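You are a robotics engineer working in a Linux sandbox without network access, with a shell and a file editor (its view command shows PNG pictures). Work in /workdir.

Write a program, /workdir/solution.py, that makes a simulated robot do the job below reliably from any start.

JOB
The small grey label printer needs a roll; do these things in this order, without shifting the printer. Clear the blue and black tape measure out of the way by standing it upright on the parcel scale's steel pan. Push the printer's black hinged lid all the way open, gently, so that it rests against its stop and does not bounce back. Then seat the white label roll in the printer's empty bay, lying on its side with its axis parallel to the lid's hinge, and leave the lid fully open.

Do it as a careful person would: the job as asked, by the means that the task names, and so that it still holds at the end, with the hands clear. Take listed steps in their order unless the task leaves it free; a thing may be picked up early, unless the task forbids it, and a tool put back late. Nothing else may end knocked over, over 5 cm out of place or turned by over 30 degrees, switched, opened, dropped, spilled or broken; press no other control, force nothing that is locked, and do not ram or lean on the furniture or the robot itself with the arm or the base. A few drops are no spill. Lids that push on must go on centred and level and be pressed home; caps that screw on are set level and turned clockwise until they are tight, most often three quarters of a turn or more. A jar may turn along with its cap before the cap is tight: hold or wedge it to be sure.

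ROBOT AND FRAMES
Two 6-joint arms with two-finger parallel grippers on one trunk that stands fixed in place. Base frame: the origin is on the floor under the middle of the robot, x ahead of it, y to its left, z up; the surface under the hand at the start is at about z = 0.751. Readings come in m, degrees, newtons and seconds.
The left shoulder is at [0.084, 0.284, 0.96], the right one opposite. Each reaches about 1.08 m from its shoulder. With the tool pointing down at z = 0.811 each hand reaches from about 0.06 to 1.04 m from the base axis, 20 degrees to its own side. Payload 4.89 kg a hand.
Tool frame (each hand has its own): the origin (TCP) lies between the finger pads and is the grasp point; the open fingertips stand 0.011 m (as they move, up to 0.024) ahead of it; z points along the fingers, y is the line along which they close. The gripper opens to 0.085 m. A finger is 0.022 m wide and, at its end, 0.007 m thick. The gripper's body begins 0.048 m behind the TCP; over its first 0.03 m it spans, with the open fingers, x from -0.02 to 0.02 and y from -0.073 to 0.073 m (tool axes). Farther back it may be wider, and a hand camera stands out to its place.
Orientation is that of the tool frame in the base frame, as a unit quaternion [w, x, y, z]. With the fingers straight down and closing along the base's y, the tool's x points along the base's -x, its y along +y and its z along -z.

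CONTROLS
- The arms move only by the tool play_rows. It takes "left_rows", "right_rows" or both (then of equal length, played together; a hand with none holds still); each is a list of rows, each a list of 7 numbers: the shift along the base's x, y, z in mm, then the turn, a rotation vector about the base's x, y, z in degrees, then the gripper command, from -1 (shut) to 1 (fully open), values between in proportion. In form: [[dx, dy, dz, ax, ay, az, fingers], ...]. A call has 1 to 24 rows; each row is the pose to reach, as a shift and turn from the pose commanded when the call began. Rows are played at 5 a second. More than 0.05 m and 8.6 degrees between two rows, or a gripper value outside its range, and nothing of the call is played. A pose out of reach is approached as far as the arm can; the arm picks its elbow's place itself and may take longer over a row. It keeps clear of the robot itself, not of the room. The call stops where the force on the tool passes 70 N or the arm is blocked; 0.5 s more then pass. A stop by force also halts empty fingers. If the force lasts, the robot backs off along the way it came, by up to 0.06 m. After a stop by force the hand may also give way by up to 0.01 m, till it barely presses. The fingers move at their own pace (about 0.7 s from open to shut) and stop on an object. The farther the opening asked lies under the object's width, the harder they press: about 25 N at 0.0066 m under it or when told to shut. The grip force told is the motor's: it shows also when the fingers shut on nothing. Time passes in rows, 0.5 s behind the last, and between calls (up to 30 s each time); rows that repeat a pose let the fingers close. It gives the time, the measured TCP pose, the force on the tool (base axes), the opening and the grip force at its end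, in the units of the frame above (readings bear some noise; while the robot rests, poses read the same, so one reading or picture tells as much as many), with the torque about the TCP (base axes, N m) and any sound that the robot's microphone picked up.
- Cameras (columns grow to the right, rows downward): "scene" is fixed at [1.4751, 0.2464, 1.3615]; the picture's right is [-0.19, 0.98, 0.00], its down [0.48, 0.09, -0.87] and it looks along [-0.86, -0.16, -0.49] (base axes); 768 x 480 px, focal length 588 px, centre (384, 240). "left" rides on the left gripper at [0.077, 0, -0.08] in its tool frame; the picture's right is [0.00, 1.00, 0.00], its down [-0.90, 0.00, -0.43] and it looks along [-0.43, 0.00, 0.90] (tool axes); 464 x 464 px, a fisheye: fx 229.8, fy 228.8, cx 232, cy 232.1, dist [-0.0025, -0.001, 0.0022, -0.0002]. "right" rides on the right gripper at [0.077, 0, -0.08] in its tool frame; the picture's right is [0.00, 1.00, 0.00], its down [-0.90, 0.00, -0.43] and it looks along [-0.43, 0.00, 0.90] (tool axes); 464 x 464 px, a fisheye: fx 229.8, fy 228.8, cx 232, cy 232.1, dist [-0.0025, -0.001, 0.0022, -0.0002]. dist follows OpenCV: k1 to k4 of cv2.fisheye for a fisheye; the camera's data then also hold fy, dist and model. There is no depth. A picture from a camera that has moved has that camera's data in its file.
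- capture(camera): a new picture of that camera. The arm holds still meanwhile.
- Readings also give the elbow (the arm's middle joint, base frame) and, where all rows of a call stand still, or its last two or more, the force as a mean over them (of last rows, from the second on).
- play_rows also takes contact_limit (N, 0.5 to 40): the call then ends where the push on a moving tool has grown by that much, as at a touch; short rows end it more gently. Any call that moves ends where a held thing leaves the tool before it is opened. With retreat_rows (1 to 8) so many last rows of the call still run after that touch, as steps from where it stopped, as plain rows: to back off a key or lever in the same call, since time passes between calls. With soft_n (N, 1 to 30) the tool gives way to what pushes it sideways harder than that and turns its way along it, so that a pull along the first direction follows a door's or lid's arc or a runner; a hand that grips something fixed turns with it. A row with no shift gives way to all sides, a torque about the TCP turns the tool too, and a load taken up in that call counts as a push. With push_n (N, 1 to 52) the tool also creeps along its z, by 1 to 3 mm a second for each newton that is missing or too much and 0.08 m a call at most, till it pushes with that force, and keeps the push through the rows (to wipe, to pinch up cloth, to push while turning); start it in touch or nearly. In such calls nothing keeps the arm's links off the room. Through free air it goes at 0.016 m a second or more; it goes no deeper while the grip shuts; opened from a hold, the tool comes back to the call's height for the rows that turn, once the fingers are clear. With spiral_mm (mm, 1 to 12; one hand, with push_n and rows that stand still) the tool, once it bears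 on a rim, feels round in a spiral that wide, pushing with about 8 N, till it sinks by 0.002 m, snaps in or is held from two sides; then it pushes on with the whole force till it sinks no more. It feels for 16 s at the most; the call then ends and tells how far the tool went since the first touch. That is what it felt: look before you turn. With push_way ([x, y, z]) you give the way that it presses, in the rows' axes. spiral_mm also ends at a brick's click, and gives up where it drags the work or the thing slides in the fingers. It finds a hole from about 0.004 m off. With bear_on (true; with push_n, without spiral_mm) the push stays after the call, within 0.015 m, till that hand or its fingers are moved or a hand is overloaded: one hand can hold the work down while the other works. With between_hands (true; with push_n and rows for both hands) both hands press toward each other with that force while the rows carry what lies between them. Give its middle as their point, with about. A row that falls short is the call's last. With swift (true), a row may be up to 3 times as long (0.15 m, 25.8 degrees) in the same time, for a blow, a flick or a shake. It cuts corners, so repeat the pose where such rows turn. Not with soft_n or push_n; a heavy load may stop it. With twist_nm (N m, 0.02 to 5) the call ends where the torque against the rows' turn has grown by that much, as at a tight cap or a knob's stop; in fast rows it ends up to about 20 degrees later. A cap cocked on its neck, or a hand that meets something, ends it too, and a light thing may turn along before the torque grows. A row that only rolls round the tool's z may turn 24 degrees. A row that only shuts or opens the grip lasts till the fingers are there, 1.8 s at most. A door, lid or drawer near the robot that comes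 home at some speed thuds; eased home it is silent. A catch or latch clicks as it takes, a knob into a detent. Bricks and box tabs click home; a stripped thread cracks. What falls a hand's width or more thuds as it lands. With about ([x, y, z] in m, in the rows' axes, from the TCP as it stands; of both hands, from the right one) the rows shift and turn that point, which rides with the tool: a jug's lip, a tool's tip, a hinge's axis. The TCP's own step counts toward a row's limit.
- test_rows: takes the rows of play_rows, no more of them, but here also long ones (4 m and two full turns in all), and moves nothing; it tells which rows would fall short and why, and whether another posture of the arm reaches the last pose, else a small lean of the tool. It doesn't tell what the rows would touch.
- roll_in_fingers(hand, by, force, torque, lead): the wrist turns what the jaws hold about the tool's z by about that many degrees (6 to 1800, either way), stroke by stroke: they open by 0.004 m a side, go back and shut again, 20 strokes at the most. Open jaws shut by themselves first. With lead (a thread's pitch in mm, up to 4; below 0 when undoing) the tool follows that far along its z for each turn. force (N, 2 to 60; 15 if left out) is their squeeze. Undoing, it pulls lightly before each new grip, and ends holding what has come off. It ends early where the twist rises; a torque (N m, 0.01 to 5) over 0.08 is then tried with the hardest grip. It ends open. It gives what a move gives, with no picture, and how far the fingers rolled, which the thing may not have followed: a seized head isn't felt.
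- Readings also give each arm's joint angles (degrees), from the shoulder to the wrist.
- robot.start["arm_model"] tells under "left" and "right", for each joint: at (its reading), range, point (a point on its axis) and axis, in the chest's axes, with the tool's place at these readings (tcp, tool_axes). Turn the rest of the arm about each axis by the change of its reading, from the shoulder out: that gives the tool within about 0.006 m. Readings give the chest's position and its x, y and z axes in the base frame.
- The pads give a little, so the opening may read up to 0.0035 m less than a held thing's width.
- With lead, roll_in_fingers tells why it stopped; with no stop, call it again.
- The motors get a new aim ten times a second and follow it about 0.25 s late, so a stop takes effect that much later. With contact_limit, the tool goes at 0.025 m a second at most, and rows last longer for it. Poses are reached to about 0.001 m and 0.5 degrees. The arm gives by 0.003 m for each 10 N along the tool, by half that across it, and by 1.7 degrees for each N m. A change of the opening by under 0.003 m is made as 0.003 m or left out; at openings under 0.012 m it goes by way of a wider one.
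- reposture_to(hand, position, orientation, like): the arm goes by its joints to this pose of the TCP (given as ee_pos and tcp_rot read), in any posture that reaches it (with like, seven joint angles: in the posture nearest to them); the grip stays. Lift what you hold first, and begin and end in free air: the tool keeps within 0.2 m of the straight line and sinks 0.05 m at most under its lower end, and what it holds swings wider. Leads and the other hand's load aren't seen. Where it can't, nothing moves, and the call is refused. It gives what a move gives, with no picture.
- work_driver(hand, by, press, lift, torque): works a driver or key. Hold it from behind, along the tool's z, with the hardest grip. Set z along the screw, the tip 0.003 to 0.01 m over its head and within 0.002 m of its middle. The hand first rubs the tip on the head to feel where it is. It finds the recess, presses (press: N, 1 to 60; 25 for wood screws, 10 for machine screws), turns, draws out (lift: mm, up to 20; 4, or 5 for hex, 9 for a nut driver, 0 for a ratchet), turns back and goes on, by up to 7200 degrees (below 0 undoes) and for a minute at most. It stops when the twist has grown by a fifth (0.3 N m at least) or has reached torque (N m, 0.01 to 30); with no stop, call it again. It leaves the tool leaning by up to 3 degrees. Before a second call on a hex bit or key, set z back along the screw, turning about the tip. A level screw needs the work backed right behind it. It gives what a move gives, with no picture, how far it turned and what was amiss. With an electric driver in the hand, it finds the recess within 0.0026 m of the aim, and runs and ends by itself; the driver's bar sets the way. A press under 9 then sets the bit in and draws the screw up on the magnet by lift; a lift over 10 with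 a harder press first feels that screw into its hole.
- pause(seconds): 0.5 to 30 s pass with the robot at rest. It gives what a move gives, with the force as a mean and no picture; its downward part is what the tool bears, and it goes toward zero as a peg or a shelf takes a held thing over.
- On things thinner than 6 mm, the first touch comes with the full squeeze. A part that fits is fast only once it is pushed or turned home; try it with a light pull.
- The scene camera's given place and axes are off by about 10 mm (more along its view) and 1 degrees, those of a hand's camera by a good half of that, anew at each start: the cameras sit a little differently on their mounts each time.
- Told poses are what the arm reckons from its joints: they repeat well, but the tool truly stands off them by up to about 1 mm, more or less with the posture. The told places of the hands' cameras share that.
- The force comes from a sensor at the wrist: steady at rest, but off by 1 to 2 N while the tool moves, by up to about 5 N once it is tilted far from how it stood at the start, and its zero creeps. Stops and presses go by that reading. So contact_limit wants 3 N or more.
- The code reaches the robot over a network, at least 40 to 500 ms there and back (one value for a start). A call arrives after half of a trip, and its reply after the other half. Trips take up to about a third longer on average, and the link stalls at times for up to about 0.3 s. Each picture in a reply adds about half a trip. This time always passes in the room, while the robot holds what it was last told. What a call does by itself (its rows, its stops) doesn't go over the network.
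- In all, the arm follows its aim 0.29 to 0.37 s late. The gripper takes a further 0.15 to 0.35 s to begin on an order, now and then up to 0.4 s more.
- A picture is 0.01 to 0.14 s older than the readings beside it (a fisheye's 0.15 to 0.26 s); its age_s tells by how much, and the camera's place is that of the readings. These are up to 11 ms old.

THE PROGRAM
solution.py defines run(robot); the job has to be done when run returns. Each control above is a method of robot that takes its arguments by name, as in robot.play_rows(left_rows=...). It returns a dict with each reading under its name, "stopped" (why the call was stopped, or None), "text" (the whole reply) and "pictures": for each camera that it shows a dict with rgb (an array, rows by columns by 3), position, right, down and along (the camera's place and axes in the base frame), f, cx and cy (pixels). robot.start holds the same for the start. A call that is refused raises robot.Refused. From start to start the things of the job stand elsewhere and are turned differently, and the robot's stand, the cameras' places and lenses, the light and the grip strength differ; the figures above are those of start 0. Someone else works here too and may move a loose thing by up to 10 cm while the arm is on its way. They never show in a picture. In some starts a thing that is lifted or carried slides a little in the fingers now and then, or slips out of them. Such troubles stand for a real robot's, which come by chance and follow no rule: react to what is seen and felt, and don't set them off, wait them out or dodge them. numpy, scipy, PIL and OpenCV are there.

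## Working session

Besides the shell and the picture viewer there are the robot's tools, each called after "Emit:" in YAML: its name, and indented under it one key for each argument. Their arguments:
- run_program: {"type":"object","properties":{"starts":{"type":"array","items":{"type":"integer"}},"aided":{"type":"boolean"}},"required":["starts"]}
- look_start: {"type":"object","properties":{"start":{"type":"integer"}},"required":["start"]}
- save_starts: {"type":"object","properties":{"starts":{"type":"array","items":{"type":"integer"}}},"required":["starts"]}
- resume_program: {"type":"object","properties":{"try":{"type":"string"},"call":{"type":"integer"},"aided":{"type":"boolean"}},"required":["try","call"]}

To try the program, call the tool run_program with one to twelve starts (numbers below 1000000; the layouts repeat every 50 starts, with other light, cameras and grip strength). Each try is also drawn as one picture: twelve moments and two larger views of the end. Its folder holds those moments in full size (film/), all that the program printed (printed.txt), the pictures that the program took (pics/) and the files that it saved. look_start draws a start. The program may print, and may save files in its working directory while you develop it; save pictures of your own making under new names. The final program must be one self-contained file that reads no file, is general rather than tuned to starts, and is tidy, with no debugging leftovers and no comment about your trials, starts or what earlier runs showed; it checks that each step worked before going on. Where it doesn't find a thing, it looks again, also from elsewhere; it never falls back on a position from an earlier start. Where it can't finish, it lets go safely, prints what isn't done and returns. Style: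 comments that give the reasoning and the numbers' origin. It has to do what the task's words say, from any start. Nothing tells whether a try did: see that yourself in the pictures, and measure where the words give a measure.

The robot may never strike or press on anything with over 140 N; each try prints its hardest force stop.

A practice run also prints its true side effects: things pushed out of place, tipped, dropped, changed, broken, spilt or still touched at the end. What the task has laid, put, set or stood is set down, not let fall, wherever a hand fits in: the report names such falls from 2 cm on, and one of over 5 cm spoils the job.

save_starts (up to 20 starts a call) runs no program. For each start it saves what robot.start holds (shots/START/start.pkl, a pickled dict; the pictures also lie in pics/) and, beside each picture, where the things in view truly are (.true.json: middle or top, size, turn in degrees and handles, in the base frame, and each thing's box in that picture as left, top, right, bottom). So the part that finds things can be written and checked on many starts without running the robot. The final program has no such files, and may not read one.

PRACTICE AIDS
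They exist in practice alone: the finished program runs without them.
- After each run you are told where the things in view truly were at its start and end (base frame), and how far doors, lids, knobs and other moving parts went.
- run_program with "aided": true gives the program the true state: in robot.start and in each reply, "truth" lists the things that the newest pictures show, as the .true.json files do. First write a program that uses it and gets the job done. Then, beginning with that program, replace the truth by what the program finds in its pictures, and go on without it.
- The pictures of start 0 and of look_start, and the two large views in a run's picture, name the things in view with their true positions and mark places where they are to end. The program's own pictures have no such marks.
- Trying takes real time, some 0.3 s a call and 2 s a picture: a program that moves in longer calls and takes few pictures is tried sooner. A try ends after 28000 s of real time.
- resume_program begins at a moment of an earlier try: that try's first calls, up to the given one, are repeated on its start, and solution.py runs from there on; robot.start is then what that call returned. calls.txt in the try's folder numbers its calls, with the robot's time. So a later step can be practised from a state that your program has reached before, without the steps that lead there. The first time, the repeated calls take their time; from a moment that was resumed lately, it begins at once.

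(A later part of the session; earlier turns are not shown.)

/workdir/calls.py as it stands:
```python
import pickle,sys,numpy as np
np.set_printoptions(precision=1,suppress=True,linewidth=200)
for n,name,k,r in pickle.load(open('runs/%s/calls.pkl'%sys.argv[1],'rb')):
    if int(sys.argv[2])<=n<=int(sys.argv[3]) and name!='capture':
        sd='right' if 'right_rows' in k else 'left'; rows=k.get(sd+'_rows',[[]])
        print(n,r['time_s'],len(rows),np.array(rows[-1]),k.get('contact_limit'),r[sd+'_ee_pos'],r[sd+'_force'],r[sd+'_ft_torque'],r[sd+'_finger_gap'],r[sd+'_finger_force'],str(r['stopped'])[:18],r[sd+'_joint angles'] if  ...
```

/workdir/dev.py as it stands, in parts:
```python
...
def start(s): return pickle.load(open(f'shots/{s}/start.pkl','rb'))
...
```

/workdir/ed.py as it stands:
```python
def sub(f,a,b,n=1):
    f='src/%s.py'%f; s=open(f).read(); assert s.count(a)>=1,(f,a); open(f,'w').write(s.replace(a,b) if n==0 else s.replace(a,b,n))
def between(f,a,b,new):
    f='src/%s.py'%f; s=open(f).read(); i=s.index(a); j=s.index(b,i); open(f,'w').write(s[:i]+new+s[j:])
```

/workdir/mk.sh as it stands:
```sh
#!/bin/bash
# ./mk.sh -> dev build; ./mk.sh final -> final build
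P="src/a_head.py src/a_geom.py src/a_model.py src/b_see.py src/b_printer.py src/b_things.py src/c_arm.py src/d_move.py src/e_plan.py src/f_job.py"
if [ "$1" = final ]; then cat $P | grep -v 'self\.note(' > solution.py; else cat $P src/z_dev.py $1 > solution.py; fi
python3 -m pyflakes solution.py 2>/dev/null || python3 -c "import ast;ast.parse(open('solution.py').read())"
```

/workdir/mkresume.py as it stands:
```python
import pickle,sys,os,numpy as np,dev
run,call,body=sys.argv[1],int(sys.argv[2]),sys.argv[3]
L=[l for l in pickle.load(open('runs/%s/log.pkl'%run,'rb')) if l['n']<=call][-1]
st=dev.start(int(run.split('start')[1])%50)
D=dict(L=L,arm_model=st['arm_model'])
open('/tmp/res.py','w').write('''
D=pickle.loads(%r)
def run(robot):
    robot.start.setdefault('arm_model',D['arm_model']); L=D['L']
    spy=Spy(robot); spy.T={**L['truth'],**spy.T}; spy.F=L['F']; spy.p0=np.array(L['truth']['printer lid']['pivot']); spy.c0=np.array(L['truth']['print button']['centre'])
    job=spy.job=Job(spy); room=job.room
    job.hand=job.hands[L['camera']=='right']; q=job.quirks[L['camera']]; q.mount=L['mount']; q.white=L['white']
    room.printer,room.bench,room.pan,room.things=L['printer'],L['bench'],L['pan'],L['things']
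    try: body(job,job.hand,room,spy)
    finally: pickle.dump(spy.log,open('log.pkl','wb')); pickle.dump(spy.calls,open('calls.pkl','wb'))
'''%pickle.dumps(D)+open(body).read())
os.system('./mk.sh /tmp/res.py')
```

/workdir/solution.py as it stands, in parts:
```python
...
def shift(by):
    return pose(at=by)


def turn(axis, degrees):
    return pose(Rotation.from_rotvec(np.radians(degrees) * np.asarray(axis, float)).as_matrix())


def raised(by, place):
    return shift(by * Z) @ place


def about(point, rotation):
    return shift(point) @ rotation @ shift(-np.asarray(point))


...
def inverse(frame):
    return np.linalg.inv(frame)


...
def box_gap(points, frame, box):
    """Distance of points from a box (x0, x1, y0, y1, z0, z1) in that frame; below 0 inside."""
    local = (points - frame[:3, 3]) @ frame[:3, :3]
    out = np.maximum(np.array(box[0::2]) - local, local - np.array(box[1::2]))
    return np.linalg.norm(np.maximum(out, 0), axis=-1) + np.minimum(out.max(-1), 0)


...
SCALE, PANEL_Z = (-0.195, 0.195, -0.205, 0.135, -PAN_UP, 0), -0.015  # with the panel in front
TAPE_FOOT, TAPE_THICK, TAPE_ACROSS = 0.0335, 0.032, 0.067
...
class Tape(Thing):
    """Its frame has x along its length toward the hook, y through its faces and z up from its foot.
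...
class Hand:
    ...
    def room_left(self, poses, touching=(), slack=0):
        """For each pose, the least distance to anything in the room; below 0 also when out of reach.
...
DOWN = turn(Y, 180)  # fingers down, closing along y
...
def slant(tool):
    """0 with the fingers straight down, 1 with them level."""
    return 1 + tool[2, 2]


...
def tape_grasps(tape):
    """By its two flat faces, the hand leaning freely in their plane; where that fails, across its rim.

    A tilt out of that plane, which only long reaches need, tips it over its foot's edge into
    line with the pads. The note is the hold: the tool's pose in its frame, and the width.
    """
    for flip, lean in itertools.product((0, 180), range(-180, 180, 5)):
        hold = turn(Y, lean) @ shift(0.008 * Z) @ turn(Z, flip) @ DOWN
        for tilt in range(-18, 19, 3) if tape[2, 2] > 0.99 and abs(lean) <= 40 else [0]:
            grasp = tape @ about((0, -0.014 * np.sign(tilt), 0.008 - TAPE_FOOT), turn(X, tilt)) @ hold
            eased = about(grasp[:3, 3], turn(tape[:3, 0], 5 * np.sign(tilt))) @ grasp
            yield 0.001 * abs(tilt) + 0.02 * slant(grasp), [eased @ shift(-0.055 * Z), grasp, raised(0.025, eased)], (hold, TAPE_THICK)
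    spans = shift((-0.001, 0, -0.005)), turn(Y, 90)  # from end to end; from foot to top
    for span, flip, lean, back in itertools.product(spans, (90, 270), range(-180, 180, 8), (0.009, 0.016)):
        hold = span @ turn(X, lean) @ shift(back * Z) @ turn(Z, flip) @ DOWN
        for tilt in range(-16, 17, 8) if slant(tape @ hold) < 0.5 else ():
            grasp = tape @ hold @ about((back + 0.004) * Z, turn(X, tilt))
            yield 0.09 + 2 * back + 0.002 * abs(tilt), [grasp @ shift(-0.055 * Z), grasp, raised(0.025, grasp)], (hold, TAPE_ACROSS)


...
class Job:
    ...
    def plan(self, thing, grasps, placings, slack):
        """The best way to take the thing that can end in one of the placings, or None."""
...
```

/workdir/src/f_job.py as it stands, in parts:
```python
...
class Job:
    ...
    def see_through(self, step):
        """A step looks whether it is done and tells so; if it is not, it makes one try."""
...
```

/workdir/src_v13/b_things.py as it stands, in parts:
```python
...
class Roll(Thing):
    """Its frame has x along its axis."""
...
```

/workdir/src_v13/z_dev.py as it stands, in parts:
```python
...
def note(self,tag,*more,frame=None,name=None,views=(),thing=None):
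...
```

```bash
cd /workdir && grep grip runs/083_start41110/notes.txt | sed 's/lid.*F/F/' | cut -c1-130; python3 calls.py 083_start41110 48 53 | cut -c1-190; cp -r src src_v14; cat > e_tmp.py <<'EOF'
from ed import *
sub('e_plan', '''    spans = shift((-0.001, 0, -0.005)), turn(Y, 90)  # from end to end; from foot to top
    for span, flip, lean, back in itertools.product(spans, (90, 270), range(-180, 180, 8), (0.009, 0.016)):
        hold = span @ turn(X, lean) @ shift(back * Z) @ turn(Z, flip) @ DOWN
        for tilt in range(-16, 17, 8) if slant(tape @ hold) < 0.5 else ():
            grasp = tape @ hold @ about((back + 0.004) * Z, turn(X, tilt))
            yield 0.09 + 2 * back + 0.002 * abs(tilt), [grasp @ shift(-0.055 * Z), grasp, raised(0.025, grasp)], (hold, TAPE_ACROSS)
''', '''    # From end to end; from foot to top; by the faces. The shutting fingers straighten a hold that begins askew.
    spans = (shift((-0.001, 0, -0.005)), TAPE_ACROSS), (turn(Y, 90), TAPE_ACROSS), (turn(Z, 90), TAPE_THICK)
    for (span, width), flip, lean, back in itertools.product(spans, (90, 270), range(-180, 180, 8), (0.009, 0.016)):
        hold = span @ turn(X, lean) @ shift(back * Z) @ turn(Z, flip) @ DOWN
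        for tilt, twist in itertools.product(range(-16, 17, 8), range(-20, 21, 10)) if slant(tape @ hold) < 0.5 else ():
            grasp = tape @ hold @ about((back + 0.004) * Z, turn(Z, twist) @ turn(X, tilt))
            dislike = 0.09 + 2 * back + 0.002 * abs(tilt) + 0.003 * abs(twist)
            yield dislike, [grasp @ shift(-0.055 * Z), grasp, raised(0.025, grasp)], (hold, width)
''')
sub('e_plan', "where that fails, across its rim.", "where that fails, in any way that fits.")
EOF
python3 e_tmp.py; ./mk.sh; cat > t106.py <<'EOF'
import pickle,numpy as np,dev,time,solution as S
from solution import *
class Rb: pass
def mk(run,call):
    LL=pickle.load(open('runs/%s/log.pkl'%run,'rb')); C=pickle.load(open('runs/%s/calls.pkl'%run,'rb'))
    L=[l for l in LL if l['n']<=call][-1]; rb=Rb(); rb.start=dict(dev.start(int(run.split('start')[1])%50)); rb.start.update([c for c in C if c[0]<=call and c[1]!='capture'][-1][3])
    job=Job(rb); room=job.room; job.hand=job.hands[L['camera']=='right']
    room.printer,room.bench,room.pan,room.things=L['printer'],L['bench'],L['pan'],dict(L['things']); return job
for run,call in ('083_start41110',62),('083_start41214',50):
    job=mk(run,call); hand=job.hand; room=job.room; tape=room.things[Tape.name][0]; G=list(tape_grasps(tape)); P=inverse(room.printer)
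    print(run,len(G),'tape',(P@tape)[:3].round(2).tolist(),'gap to scale',box_gap(tape[:3,3],room.pan,SCALE).round(3))
    for slack in 0,0.007:
        for on in tape_placings,tape_stopovers:
            t=time.time(); p=job.plan(job.tape,G,on,slack)
            print(slack,on.__name__,round(time.time()-t,1),p and ((P@p[0][1])[:3,1:].T.round(3).tolist(),p[1],hand.room_left(p[0],[Tape.name]).round(3)))
EOF
python3 t106.py
```

```text
#31 97s grip F [-0.1 -0.6  2. ] gap 0.032 16.1497 0.0 [ 0.0021 -0.0035  0.009 ]
#52 158s grip F [ 0.2 -0.4 -0.5] gap 0.0851 16.1046 0.0409 [ 0.0038 -0.0153 -0.0028]
#70 209s grip F [ 0.4 -0.3 -0.3] gap 0.0851 10.0208 0.0453 [ 0.0009 -0.0088 -0.0018]
#98 299s grip F [ 0.6  0.5 -0.8] gap 0.0851 10.0208 0.0457 [ 0.0009 -0.0088 -0.0018]
#134 419s grip F [ 0.2 -0.9 -0.2] gap 0.0851 16.1046 0.0415 [ 0.0038 -0.0153 -0.0028]
49 153.8 1 [ 0.8 -1.2 -0.3  0.  -0.2  3.3  1. ] None [0.9544, 0.1162, 0.8453] [-0.2, -0.7, 0.0] [0.12, -0.02, 0.06] 0.0851 0.1 None 
50 155.7 11 [ 12.2   9.1 -52.8  -0.    0.   -0.    1. ] 4.0 [0.9595, 0.1189, 0.8262] [-1.2, 0.4, 1.0] [-0.01, -0.16, 0.01] 0.0851 1.0 stopped in row 7 ( 
51 157.6 24 [  5.    4.2 -22.5   0.    0.2  -0.2   1. ] 4.5 [0.9603, 0.119, 0.8257] [0.0, -0.4, 2.2] [0.04, -0.11, 0.05] 0.0856 1.2 stopped in row 7 ( 
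52 158.5 1 [-1.5 -1.1  6.2  0.   0.   0.   1. ] None [0.9581, 0.1188, 0.8308] [0.2, -0.4, -0.5] [0.09, -0.01, 0.04] 0.0851 0.1 None 
53 160.0 4 [0. 0. 0. 0. 0. 0. 1.] None [0.9581, 0.1188, 0.8309] [0.1, -0.4, -0.7] [0.1, -0.03, 0.05] 0.0851 0.0 None 
083_start41110 3144 tape [[-0.54, 0.0, 0.84, -0.06], [-0.84, -0.0, -0.54, -0.15], [0.0, -1.0, 0.0, -0.1]] gap to scale 0.027
0 tape_placings 1.0 None
0 tape_stopovers 0.9 None
0.007 tape_placings 0.9 None
0.007 tape_stopovers 1.9 ([[-0.825, 0.548, -0.138], [0.173, 0.012, -0.985], [-0.059, -0.147, -0.09]], 0.067, array([ 0.011, -0.005, -0.002]))
083_start41214 3044 tape [[-0.42, 0.9, -0.06, -0.09], [0.16, 0.0, -0.99, -0.12], [-0.89, -0.43, -0.14, -0.08]] gap to scale 0.032
0 tape_placings 0.9 None
0 tape_stopovers 1.0 ([[0.931, 0.337, -0.142], [-0.178, 0.078, -0.981], [-0.084, -0.126, -0.06]], 0.032, array([0.012, 0.002, 0.004]))
0.007 tape_placings 0.9 None
0.007 tape_stopovers 1.4 ([[-0.986, 0.03, 0.164], [-0.159, 0.118, -0.98], [-0.084, -0.127, -0.06]], 0.032, array([0.013, 0.001, 0.021]))
```

```bash
cd /workdir && cat > src/y4.py <<'EOF'

def body(job,hand,room,spy):
    job.last_seen[Tape.name]=room.things[Tape.name][0][:3,3]
    try: job.see_through(job.clear_tape)
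    except Stuck as e: print('stuck',e)
    job.note('end')
TRIES=8
EOF
python3 mkresume.py 083_start41214 50 src/y4.py
```

```text
(no output)
```

Emit:
resume_program:
  try: "083_start41214"
  call: 42
  aided: true

```text
start 41214: the program ran to its end; ended at 291 s after 51 calls; force stops 0; side effects: printer lid was not taken as far as it goes; picture: runs/084_start41214/film.png
truly, at the start (base frame, m): tape measure middle [0.846, 0.19, 0.911], turned -88.0 degrees; scale platter top [0.802, -0.158, 0.815], turned -88.0 degrees; printer lid middle [0.845, 0.19, 0.873], turned to -0.0 degrees (shut 0.0, open 100.0); label roll middle [0.261, -0.136, 0.794], turned 163.0 degrees; bench lamp switch middle [0.464, 0.414, 1.147], turned to 8.0 degrees (shut -8.0, open 8.0); print button middle [0.73, 0.23, 0.881], slid to -0.0 (shut 0.0, open 0.003); printer switch middle [0.733, 0.141, 0.881], turned to -8.0 degrees (shut -8.0, open 8.0); daylight lamp box middle [0.52, -0.362, 0.867], turned -88.0 degrees; cleaning rag middle [0.343, 0.293, 0.755], its own corners [[0.201, 0.334, 0.755], [0.203, 0.331, 0.756], [0.459, 0.375, 0.757], [0.459, 0.377, 0.755]], 52% lying open; tare button middle [0.64, -0.225, 0.802], slid to -0.0 (shut 0.0, open 0.003)
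truly, at the end (base frame, m): tape measure middle [0.755, -0.163, 0.848], turned 10.0 degrees; printer lid middle [0.845, 0.192, 0.873], turned to -0.0 degrees (shut 0.0, open 100.0); label roll middle [0.261, -0.136, 0.794], turned 163.0 degrees; parcel scale middle [0.773, -0.161, 0.786], turned -89.0 degrees; tare button middle [0.64, -0.226, 0.802], slid to -0.0 (shut 0.0, open 0.003); scale switch middle [0.642, -0.291, 0.802], turned to 8.0 degrees (shut -8.0, open 8.0); printer switch middle [0.734, 0.142, 0.881], turned to -8.0 degrees (shut -8.0, open 8.0); short carton flap middle [0.773, -0.409, 1.051], turned to 120.0 degrees (shut 0.0, open 120.0); long carton flap middle [1.041, -0.204, 1.002], turned to -0.2 degrees (shut 0.0, open 120.0); long carton flap middle [0.634, -0.679, 1.056], turned to 120.0 degrees (shut 0.0, open 120.0); daylight lamp box middle [0.52, -0.362, 0.867], turned -88.0 degrees; label printer middle [0.763, 0.188, 0.817], turned -87.0 degrees; daylight lamp box middle [0.719, -0.484, 0.878], turned 2.0 degrees; print button middle [0.73, 0.231, 0.881], slid to -0.0 (shut 0.0, open 0.003); daylight lamp box middle [0.833, -0.48, 0.878], turned 2.0 degrees; daylight lamp box middle [0.523, -0.497, 0.867], turned -83.0 degrees
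truly, parts that move: printer lid turns from 0 (shut) to 100 (open) degrees: -0 at the start, -0 to -0 on the way, -0 at the end; bench lamp switch turns from -8 (shut) to 8 (open) degrees: 8 at the start, 8 to 8 on the way, 8 at the end; print button slides from 0 (shut) to 3 (open) mm: -0 at the start, -0 to -0 on the way, -0 at the end; printer switch turns from -8 (shut) to 8 (open) degrees: -8 at the start, -8 to -8 on the way, -8 at the end; tare button slides from 0 (shut) to 3 (open) mm: -0 at the start, -0 to -0 on the way, -0 at the end; long carton flap turns from 0 (shut) to 120 (open) degrees: 120 at the start, 120 to 120 on the way, 120 at the end; short carton flap turns from 0 (shut) to 120 (open) degrees: 120 at the start, 120 to 120 on the way, 120 at the end; long carton flap turns from 0 (shut) to 120 (open) degrees: 120 at the start, 120 to 120 on the way, 120 at the end
```

```bash
cd /workdir && grep -v "check err\|glimpse\| pan \|near" runs/084_start41214/notes.txt | cut -c1-170
```

```text
#9 0s found tape at [-0.086 -0.124 -0.077] up [-1. -0. -0.] merit [1.91 1.7  2.28] err [ 1.9  1.8 -0.5] 5.8 tilt 100
#14 161s grip lid -0.0 [0. 1. 0.] [0. 0. 0.] F [-1.8  1.9  0.9] gap 0.0335 11.1496 0.0 [-0.0152 -0.0054 -0.0017]
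#19 208s down lid -0.0 [0. 2. 0.] [0. 0. 0.] F [-0.1  0.5 -2. ] gap 0.032 0.0052
#30 0s found tape at [-0.162 -0.257 -0.024] up [-1.  0. -0.] merit [1.74 2.25 1.6 ] err [-0.9 -1.1 -1.4] 3.8 tilt 103
#35 255s grip lid -0.0 [0. 2. 0.] [0. 0. 0.] F [-1.6 -0.8  1. ] gap 0.032 41.0066 0.0 [-0.0069  0.      0.004 ]
#40 269s down lid -0.0 [0. 2. 0.] [0. 0. 0.] F [-3.5 -0.6  1.1] gap 0.032 0.001
#51 0s found tape at [-0.163 -0.349 -0.023] up [0. 0. 1.] merit [2.07 1.39 2.15] err [-0.  -0.1  0.4] -0.3 tilt 1
#51 0s end lid -0.0 [0. 2. 0.] [0. 0. 0.] F [ 0.2 -0.1  0.3] gap 0.0848
```

```bash
cd /workdir && ./mk.sh final && cat > t107.py <<'EOF'
import pickle,numpy as np,dev,glob,time,solution as N,final_v5 as O
from multiprocessing import Pool
class Rb: pass
runs={}
for f in sorted(glob.glob('runs/0[2-7]*/log.pkl')):
    try: LL=pickle.load(open(f,'rb'))
    except Exception: continue
    ok=lambda l,n: l.get('pan') is not None and n in l.get('things',{}) and l['things'][n][1]==(N.Tape.box if n!='roll' else N.Roll.box) and 'bench' in l
    a=[l for l in LL if ok(l,'tape measure')][:1]+[l for l in LL if ok(l,'roll')][:1]
    if len(a)==2 and a[0]['n']<a[1]['n']: runs[int(f.split('start')[1].split('/')[0])%50]=(f,a)
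def one(k):
    f,a=runs[k]; C=pickle.load(open(f.replace('log.','calls.'),'rb')); out=[]
    for L,name in zip(a,('tape','roll')):
        R=[]
        for M in O,N:
            rb=Rb(); rb.start=dict(dev.start(k)); rb.start.update([c for c in C if c[0]<=L['n']-2 and c[1]!='capture'][-1][3])
            job=M.Job(rb); room=job.room; job.hand=job.hands[L['camera']=='right']
            room.printer,room.bench,room.pan,room.things=L['printer'],L['bench'],L['pan'],dict(L['things'])
            th=getattr(job,name); t=time.time(); G=list(getattr(M,name+'_grasps')(room.things[th.name][0])); p=None
            for i,(s,on) in enumerate([(s,on) for s in (0,0.007) for on in ('_placings','_stopovers')]):
                p=job.plan(th,G,getattr(M,name+on),s)
                if p: break
            R.append((i,p,time.time()-t))
        same=R[0][1] and R[1][1] and np.allclose(R[0][1][0],R[1][1][0]) and np.allclose(R[0][1][2],R[1][1][2])
        if not same:
            F=np.linalg.inv(room.things[th.name][0]); out.append((k,name,[(r[0],r[1] and (F@r[1][0][1])[:3,1:].T.round(3).tolist()) for r in R]))
    return out,R[1][2]
with Pool(4) as P: res=P.map(one,sorted(runs))
print(len(res),'layouts; slowest roll plan',max(r[1] for r in res))
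for o,_ in res:
    for x in o: print(x)
EOF
python3 t107.py
```

```text
multiprocessing.pool.RemoteTraceback: 
"""
Traceback (most recent call last):
  File "/workdir/t107.py", line 16, in one
    rb=Rb(); rb.start=dict(dev.start(k)); rb.start.update([c for c in C if c[0]<=L['n']-2 and c[1]!='capture'][-1][3])
                                                          ~~~~~~~~~~~~~~~~~~~~~~~~~~~~~~~~~~~~~~~~~~~~~~~~~~~~^^^^
IndexError: list index out of range
"""

The above exception was the direct cause of the following exception:

Traceback (most recent call last):
  File "/workdir/t107.py", line 28, in <module>
    with Pool(4) as P: res=P.map(one,sorted(runs))
                           ~~~~~^^^^^^^^^^^^^^^^^^
IndexError: list index out of range
```

```bash
cd /workdir && sed -i "s/if len(a)==2 and a\[0\]\['n'\]<a\[1\]\['n'\]/if len(a)==2 and 10<a[0]['n']<a[1]['n']/" t107.py && python3 t107.py 2>&1 | tail -20
```

```text
    rb=Rb(); rb.start=dict(dev.start(k)); rb.start.update([c for c in C if c[0]<=L['n']-2 and c[1]!='capture'][-1][3])
                           ~~~~~~~~~^^^
  File "/workdir/dev.py", line 56, in start
    def start(s): return pickle.load(open(f'shots/{s}/start.pkl','rb'))
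                                     ~~~~^^^^^^^^^^^^^^^^^^^^^^^^^^^^^
FileNotFoundError: [Errno 2] No such file or directory: 'shots/44/start.pkl'
"""

The above exception was the direct cause of the following exception:

Traceback (most recent call last):
  File "/workdir/t107.py", line 28, in <module>
    with Pool(4) as P: res=P.map(one,sorted(runs))
                           ~~~~~^^^^^^^^^^^^^^^^^^
FileNotFoundError: [Errno 2] No such file or directory: 'shots/44/start.pkl'
```

```bash
cd /workdir && sed -i "s/dev.start(k)/dev.start(0)/" t107.py && python3 t107.py 2>&1 | tail -20
```

```text
41 layouts; slowest roll plan 10.694769144058228
```

```bash
cd /workdir && diff final_v5.py solution.py | grep '^>' ; awk 'length>140' solution.py; python3 -m pyflakes solution.py; sed -n '/^def one/q;p' t107.py > /tmp/q.py; echo "print(sorted(set(range(50))-set(runs)))" >> /tmp/q.py; PYTHONPATH=. python3 /tmp/q.py
```

```text
> PLATE = (-0.2, 0.16, -0.42, 0.42, 0.7, 0.798)  # in the base frame: the arms stand on it, and a lost roll may run up against it
>                 + [("plate", np.eye(4), PLATE)] + [(name, *thing) for name, thing in self.things.items()])
>         batches = np.array_split(poses, 1 + len(poses) // 500)  # to spare memory
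>         room = np.concatenate([self.room_left(batch, touching, slack) for batch in batches]).reshape(poses.shape[:2]).min(1)
>     """By its two flat faces, the hand leaning freely in their plane; where that fails, in any way that fits.
>     # From end to end; from foot to top; by the faces. The shutting fingers straighten a hold that begins askew.
>     spans = (shift((-0.001, 0, -0.005)), TAPE_ACROSS), (turn(Y, 90), TAPE_ACROSS), (turn(Z, 90), TAPE_THICK)
>     for (span, width), flip, lean, back in itertools.product(spans, (90, 270), range(-180, 180, 8), (0.009, 0.016)):
>         for tilt, twist in itertools.product(range(-16, 17, 8), range(-20, 21, 10)) if slant(tape @ hold) < 0.5 else ():
>             grasp = tape @ hold @ about((back + 0.004) * Z, turn(Z, twist) @ turn(X, tilt))
>             dislike = 0.09 + 2 * back + 0.002 * abs(tilt) + 0.003 * abs(twist)
>             yield dislike, [grasp @ shift(-0.055 * Z), grasp, raised(0.025, grasp)], (hold, width)
>     """Across the roll, the fingertips past its axis. Where it lies wedged or its middle is out of reach,
>     it is taken with the very tips or toward one end, though not the lower one."""
>     for along, past, flip, lean in itertools.product((0, 0.018, 0.036), (ROLL_PAST, 0.005), (0, 180), range(-84, 85, 6)):
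>     """As deep into the bay as the gripper fits, which needs a full, square hold on the roll's middle.
>     for way, more in itertools.product((90, -90), (0, 4, 8)) if slant(hold) < 0.05 and apart(hold, np.eye(4)) < 0.004 else ():
>         self.vain_grasps = []  # tool poses at which the fingers got no hold
>     def worth_trying(self, grasp):
>         """Not where the fingertips have twice come in vain: something unforeseen is in the way there."""
>         return sum(apart(grasp, vain) < 0.007 and abs(grasp[:3, 1] @ vain[:3, 1]) > 0.98 for vain in self.vain_grasps) < 2
> 
>         hand = self.hand
>         grasps = [(dislike, poses, note) for dislike, poses, note in grasps if self.worth_trying(poses[1])]
>         if hand.touch(grasp, 0.005, 4):
>             hand.go(hand.aim @ shift((tip(JAW) - tip(width)) * Z))  # the fingertips come forward as they shut
>         if apart(hand.aim, grasp) < 0.016:  # so far past its middle does a full hold reach
>             hand.load = (inverse(hand.aim) @ better)[:3, 3], thing.radius, width
>             self.vain_grasps.append(grasp)
>         hand.go(hand.aim @ inverse(grasp) @ lifted, 0.01)
python3.13: No module named pyflakes
Traceback (most recent call last):
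  File "/tmp/q.py", line 1, in <module>
    import pickle,numpy as np,dev,glob,time,solution as N,final_v5 as O
  File "/workdir/dev.py", line 1, in <module>
    import json,pickle,glob,os,numpy as np,cv2
ModuleNotFoundError: No module named 'cv2'
```

```bash
cd /workdir && cp /tmp/q.py t108.py && python3 t108.py; cp solution.py final_v6.py; cp -r src src_v15
```

```text
[40, 41, 42, 43, 45, 46, 47, 48, 49]
```

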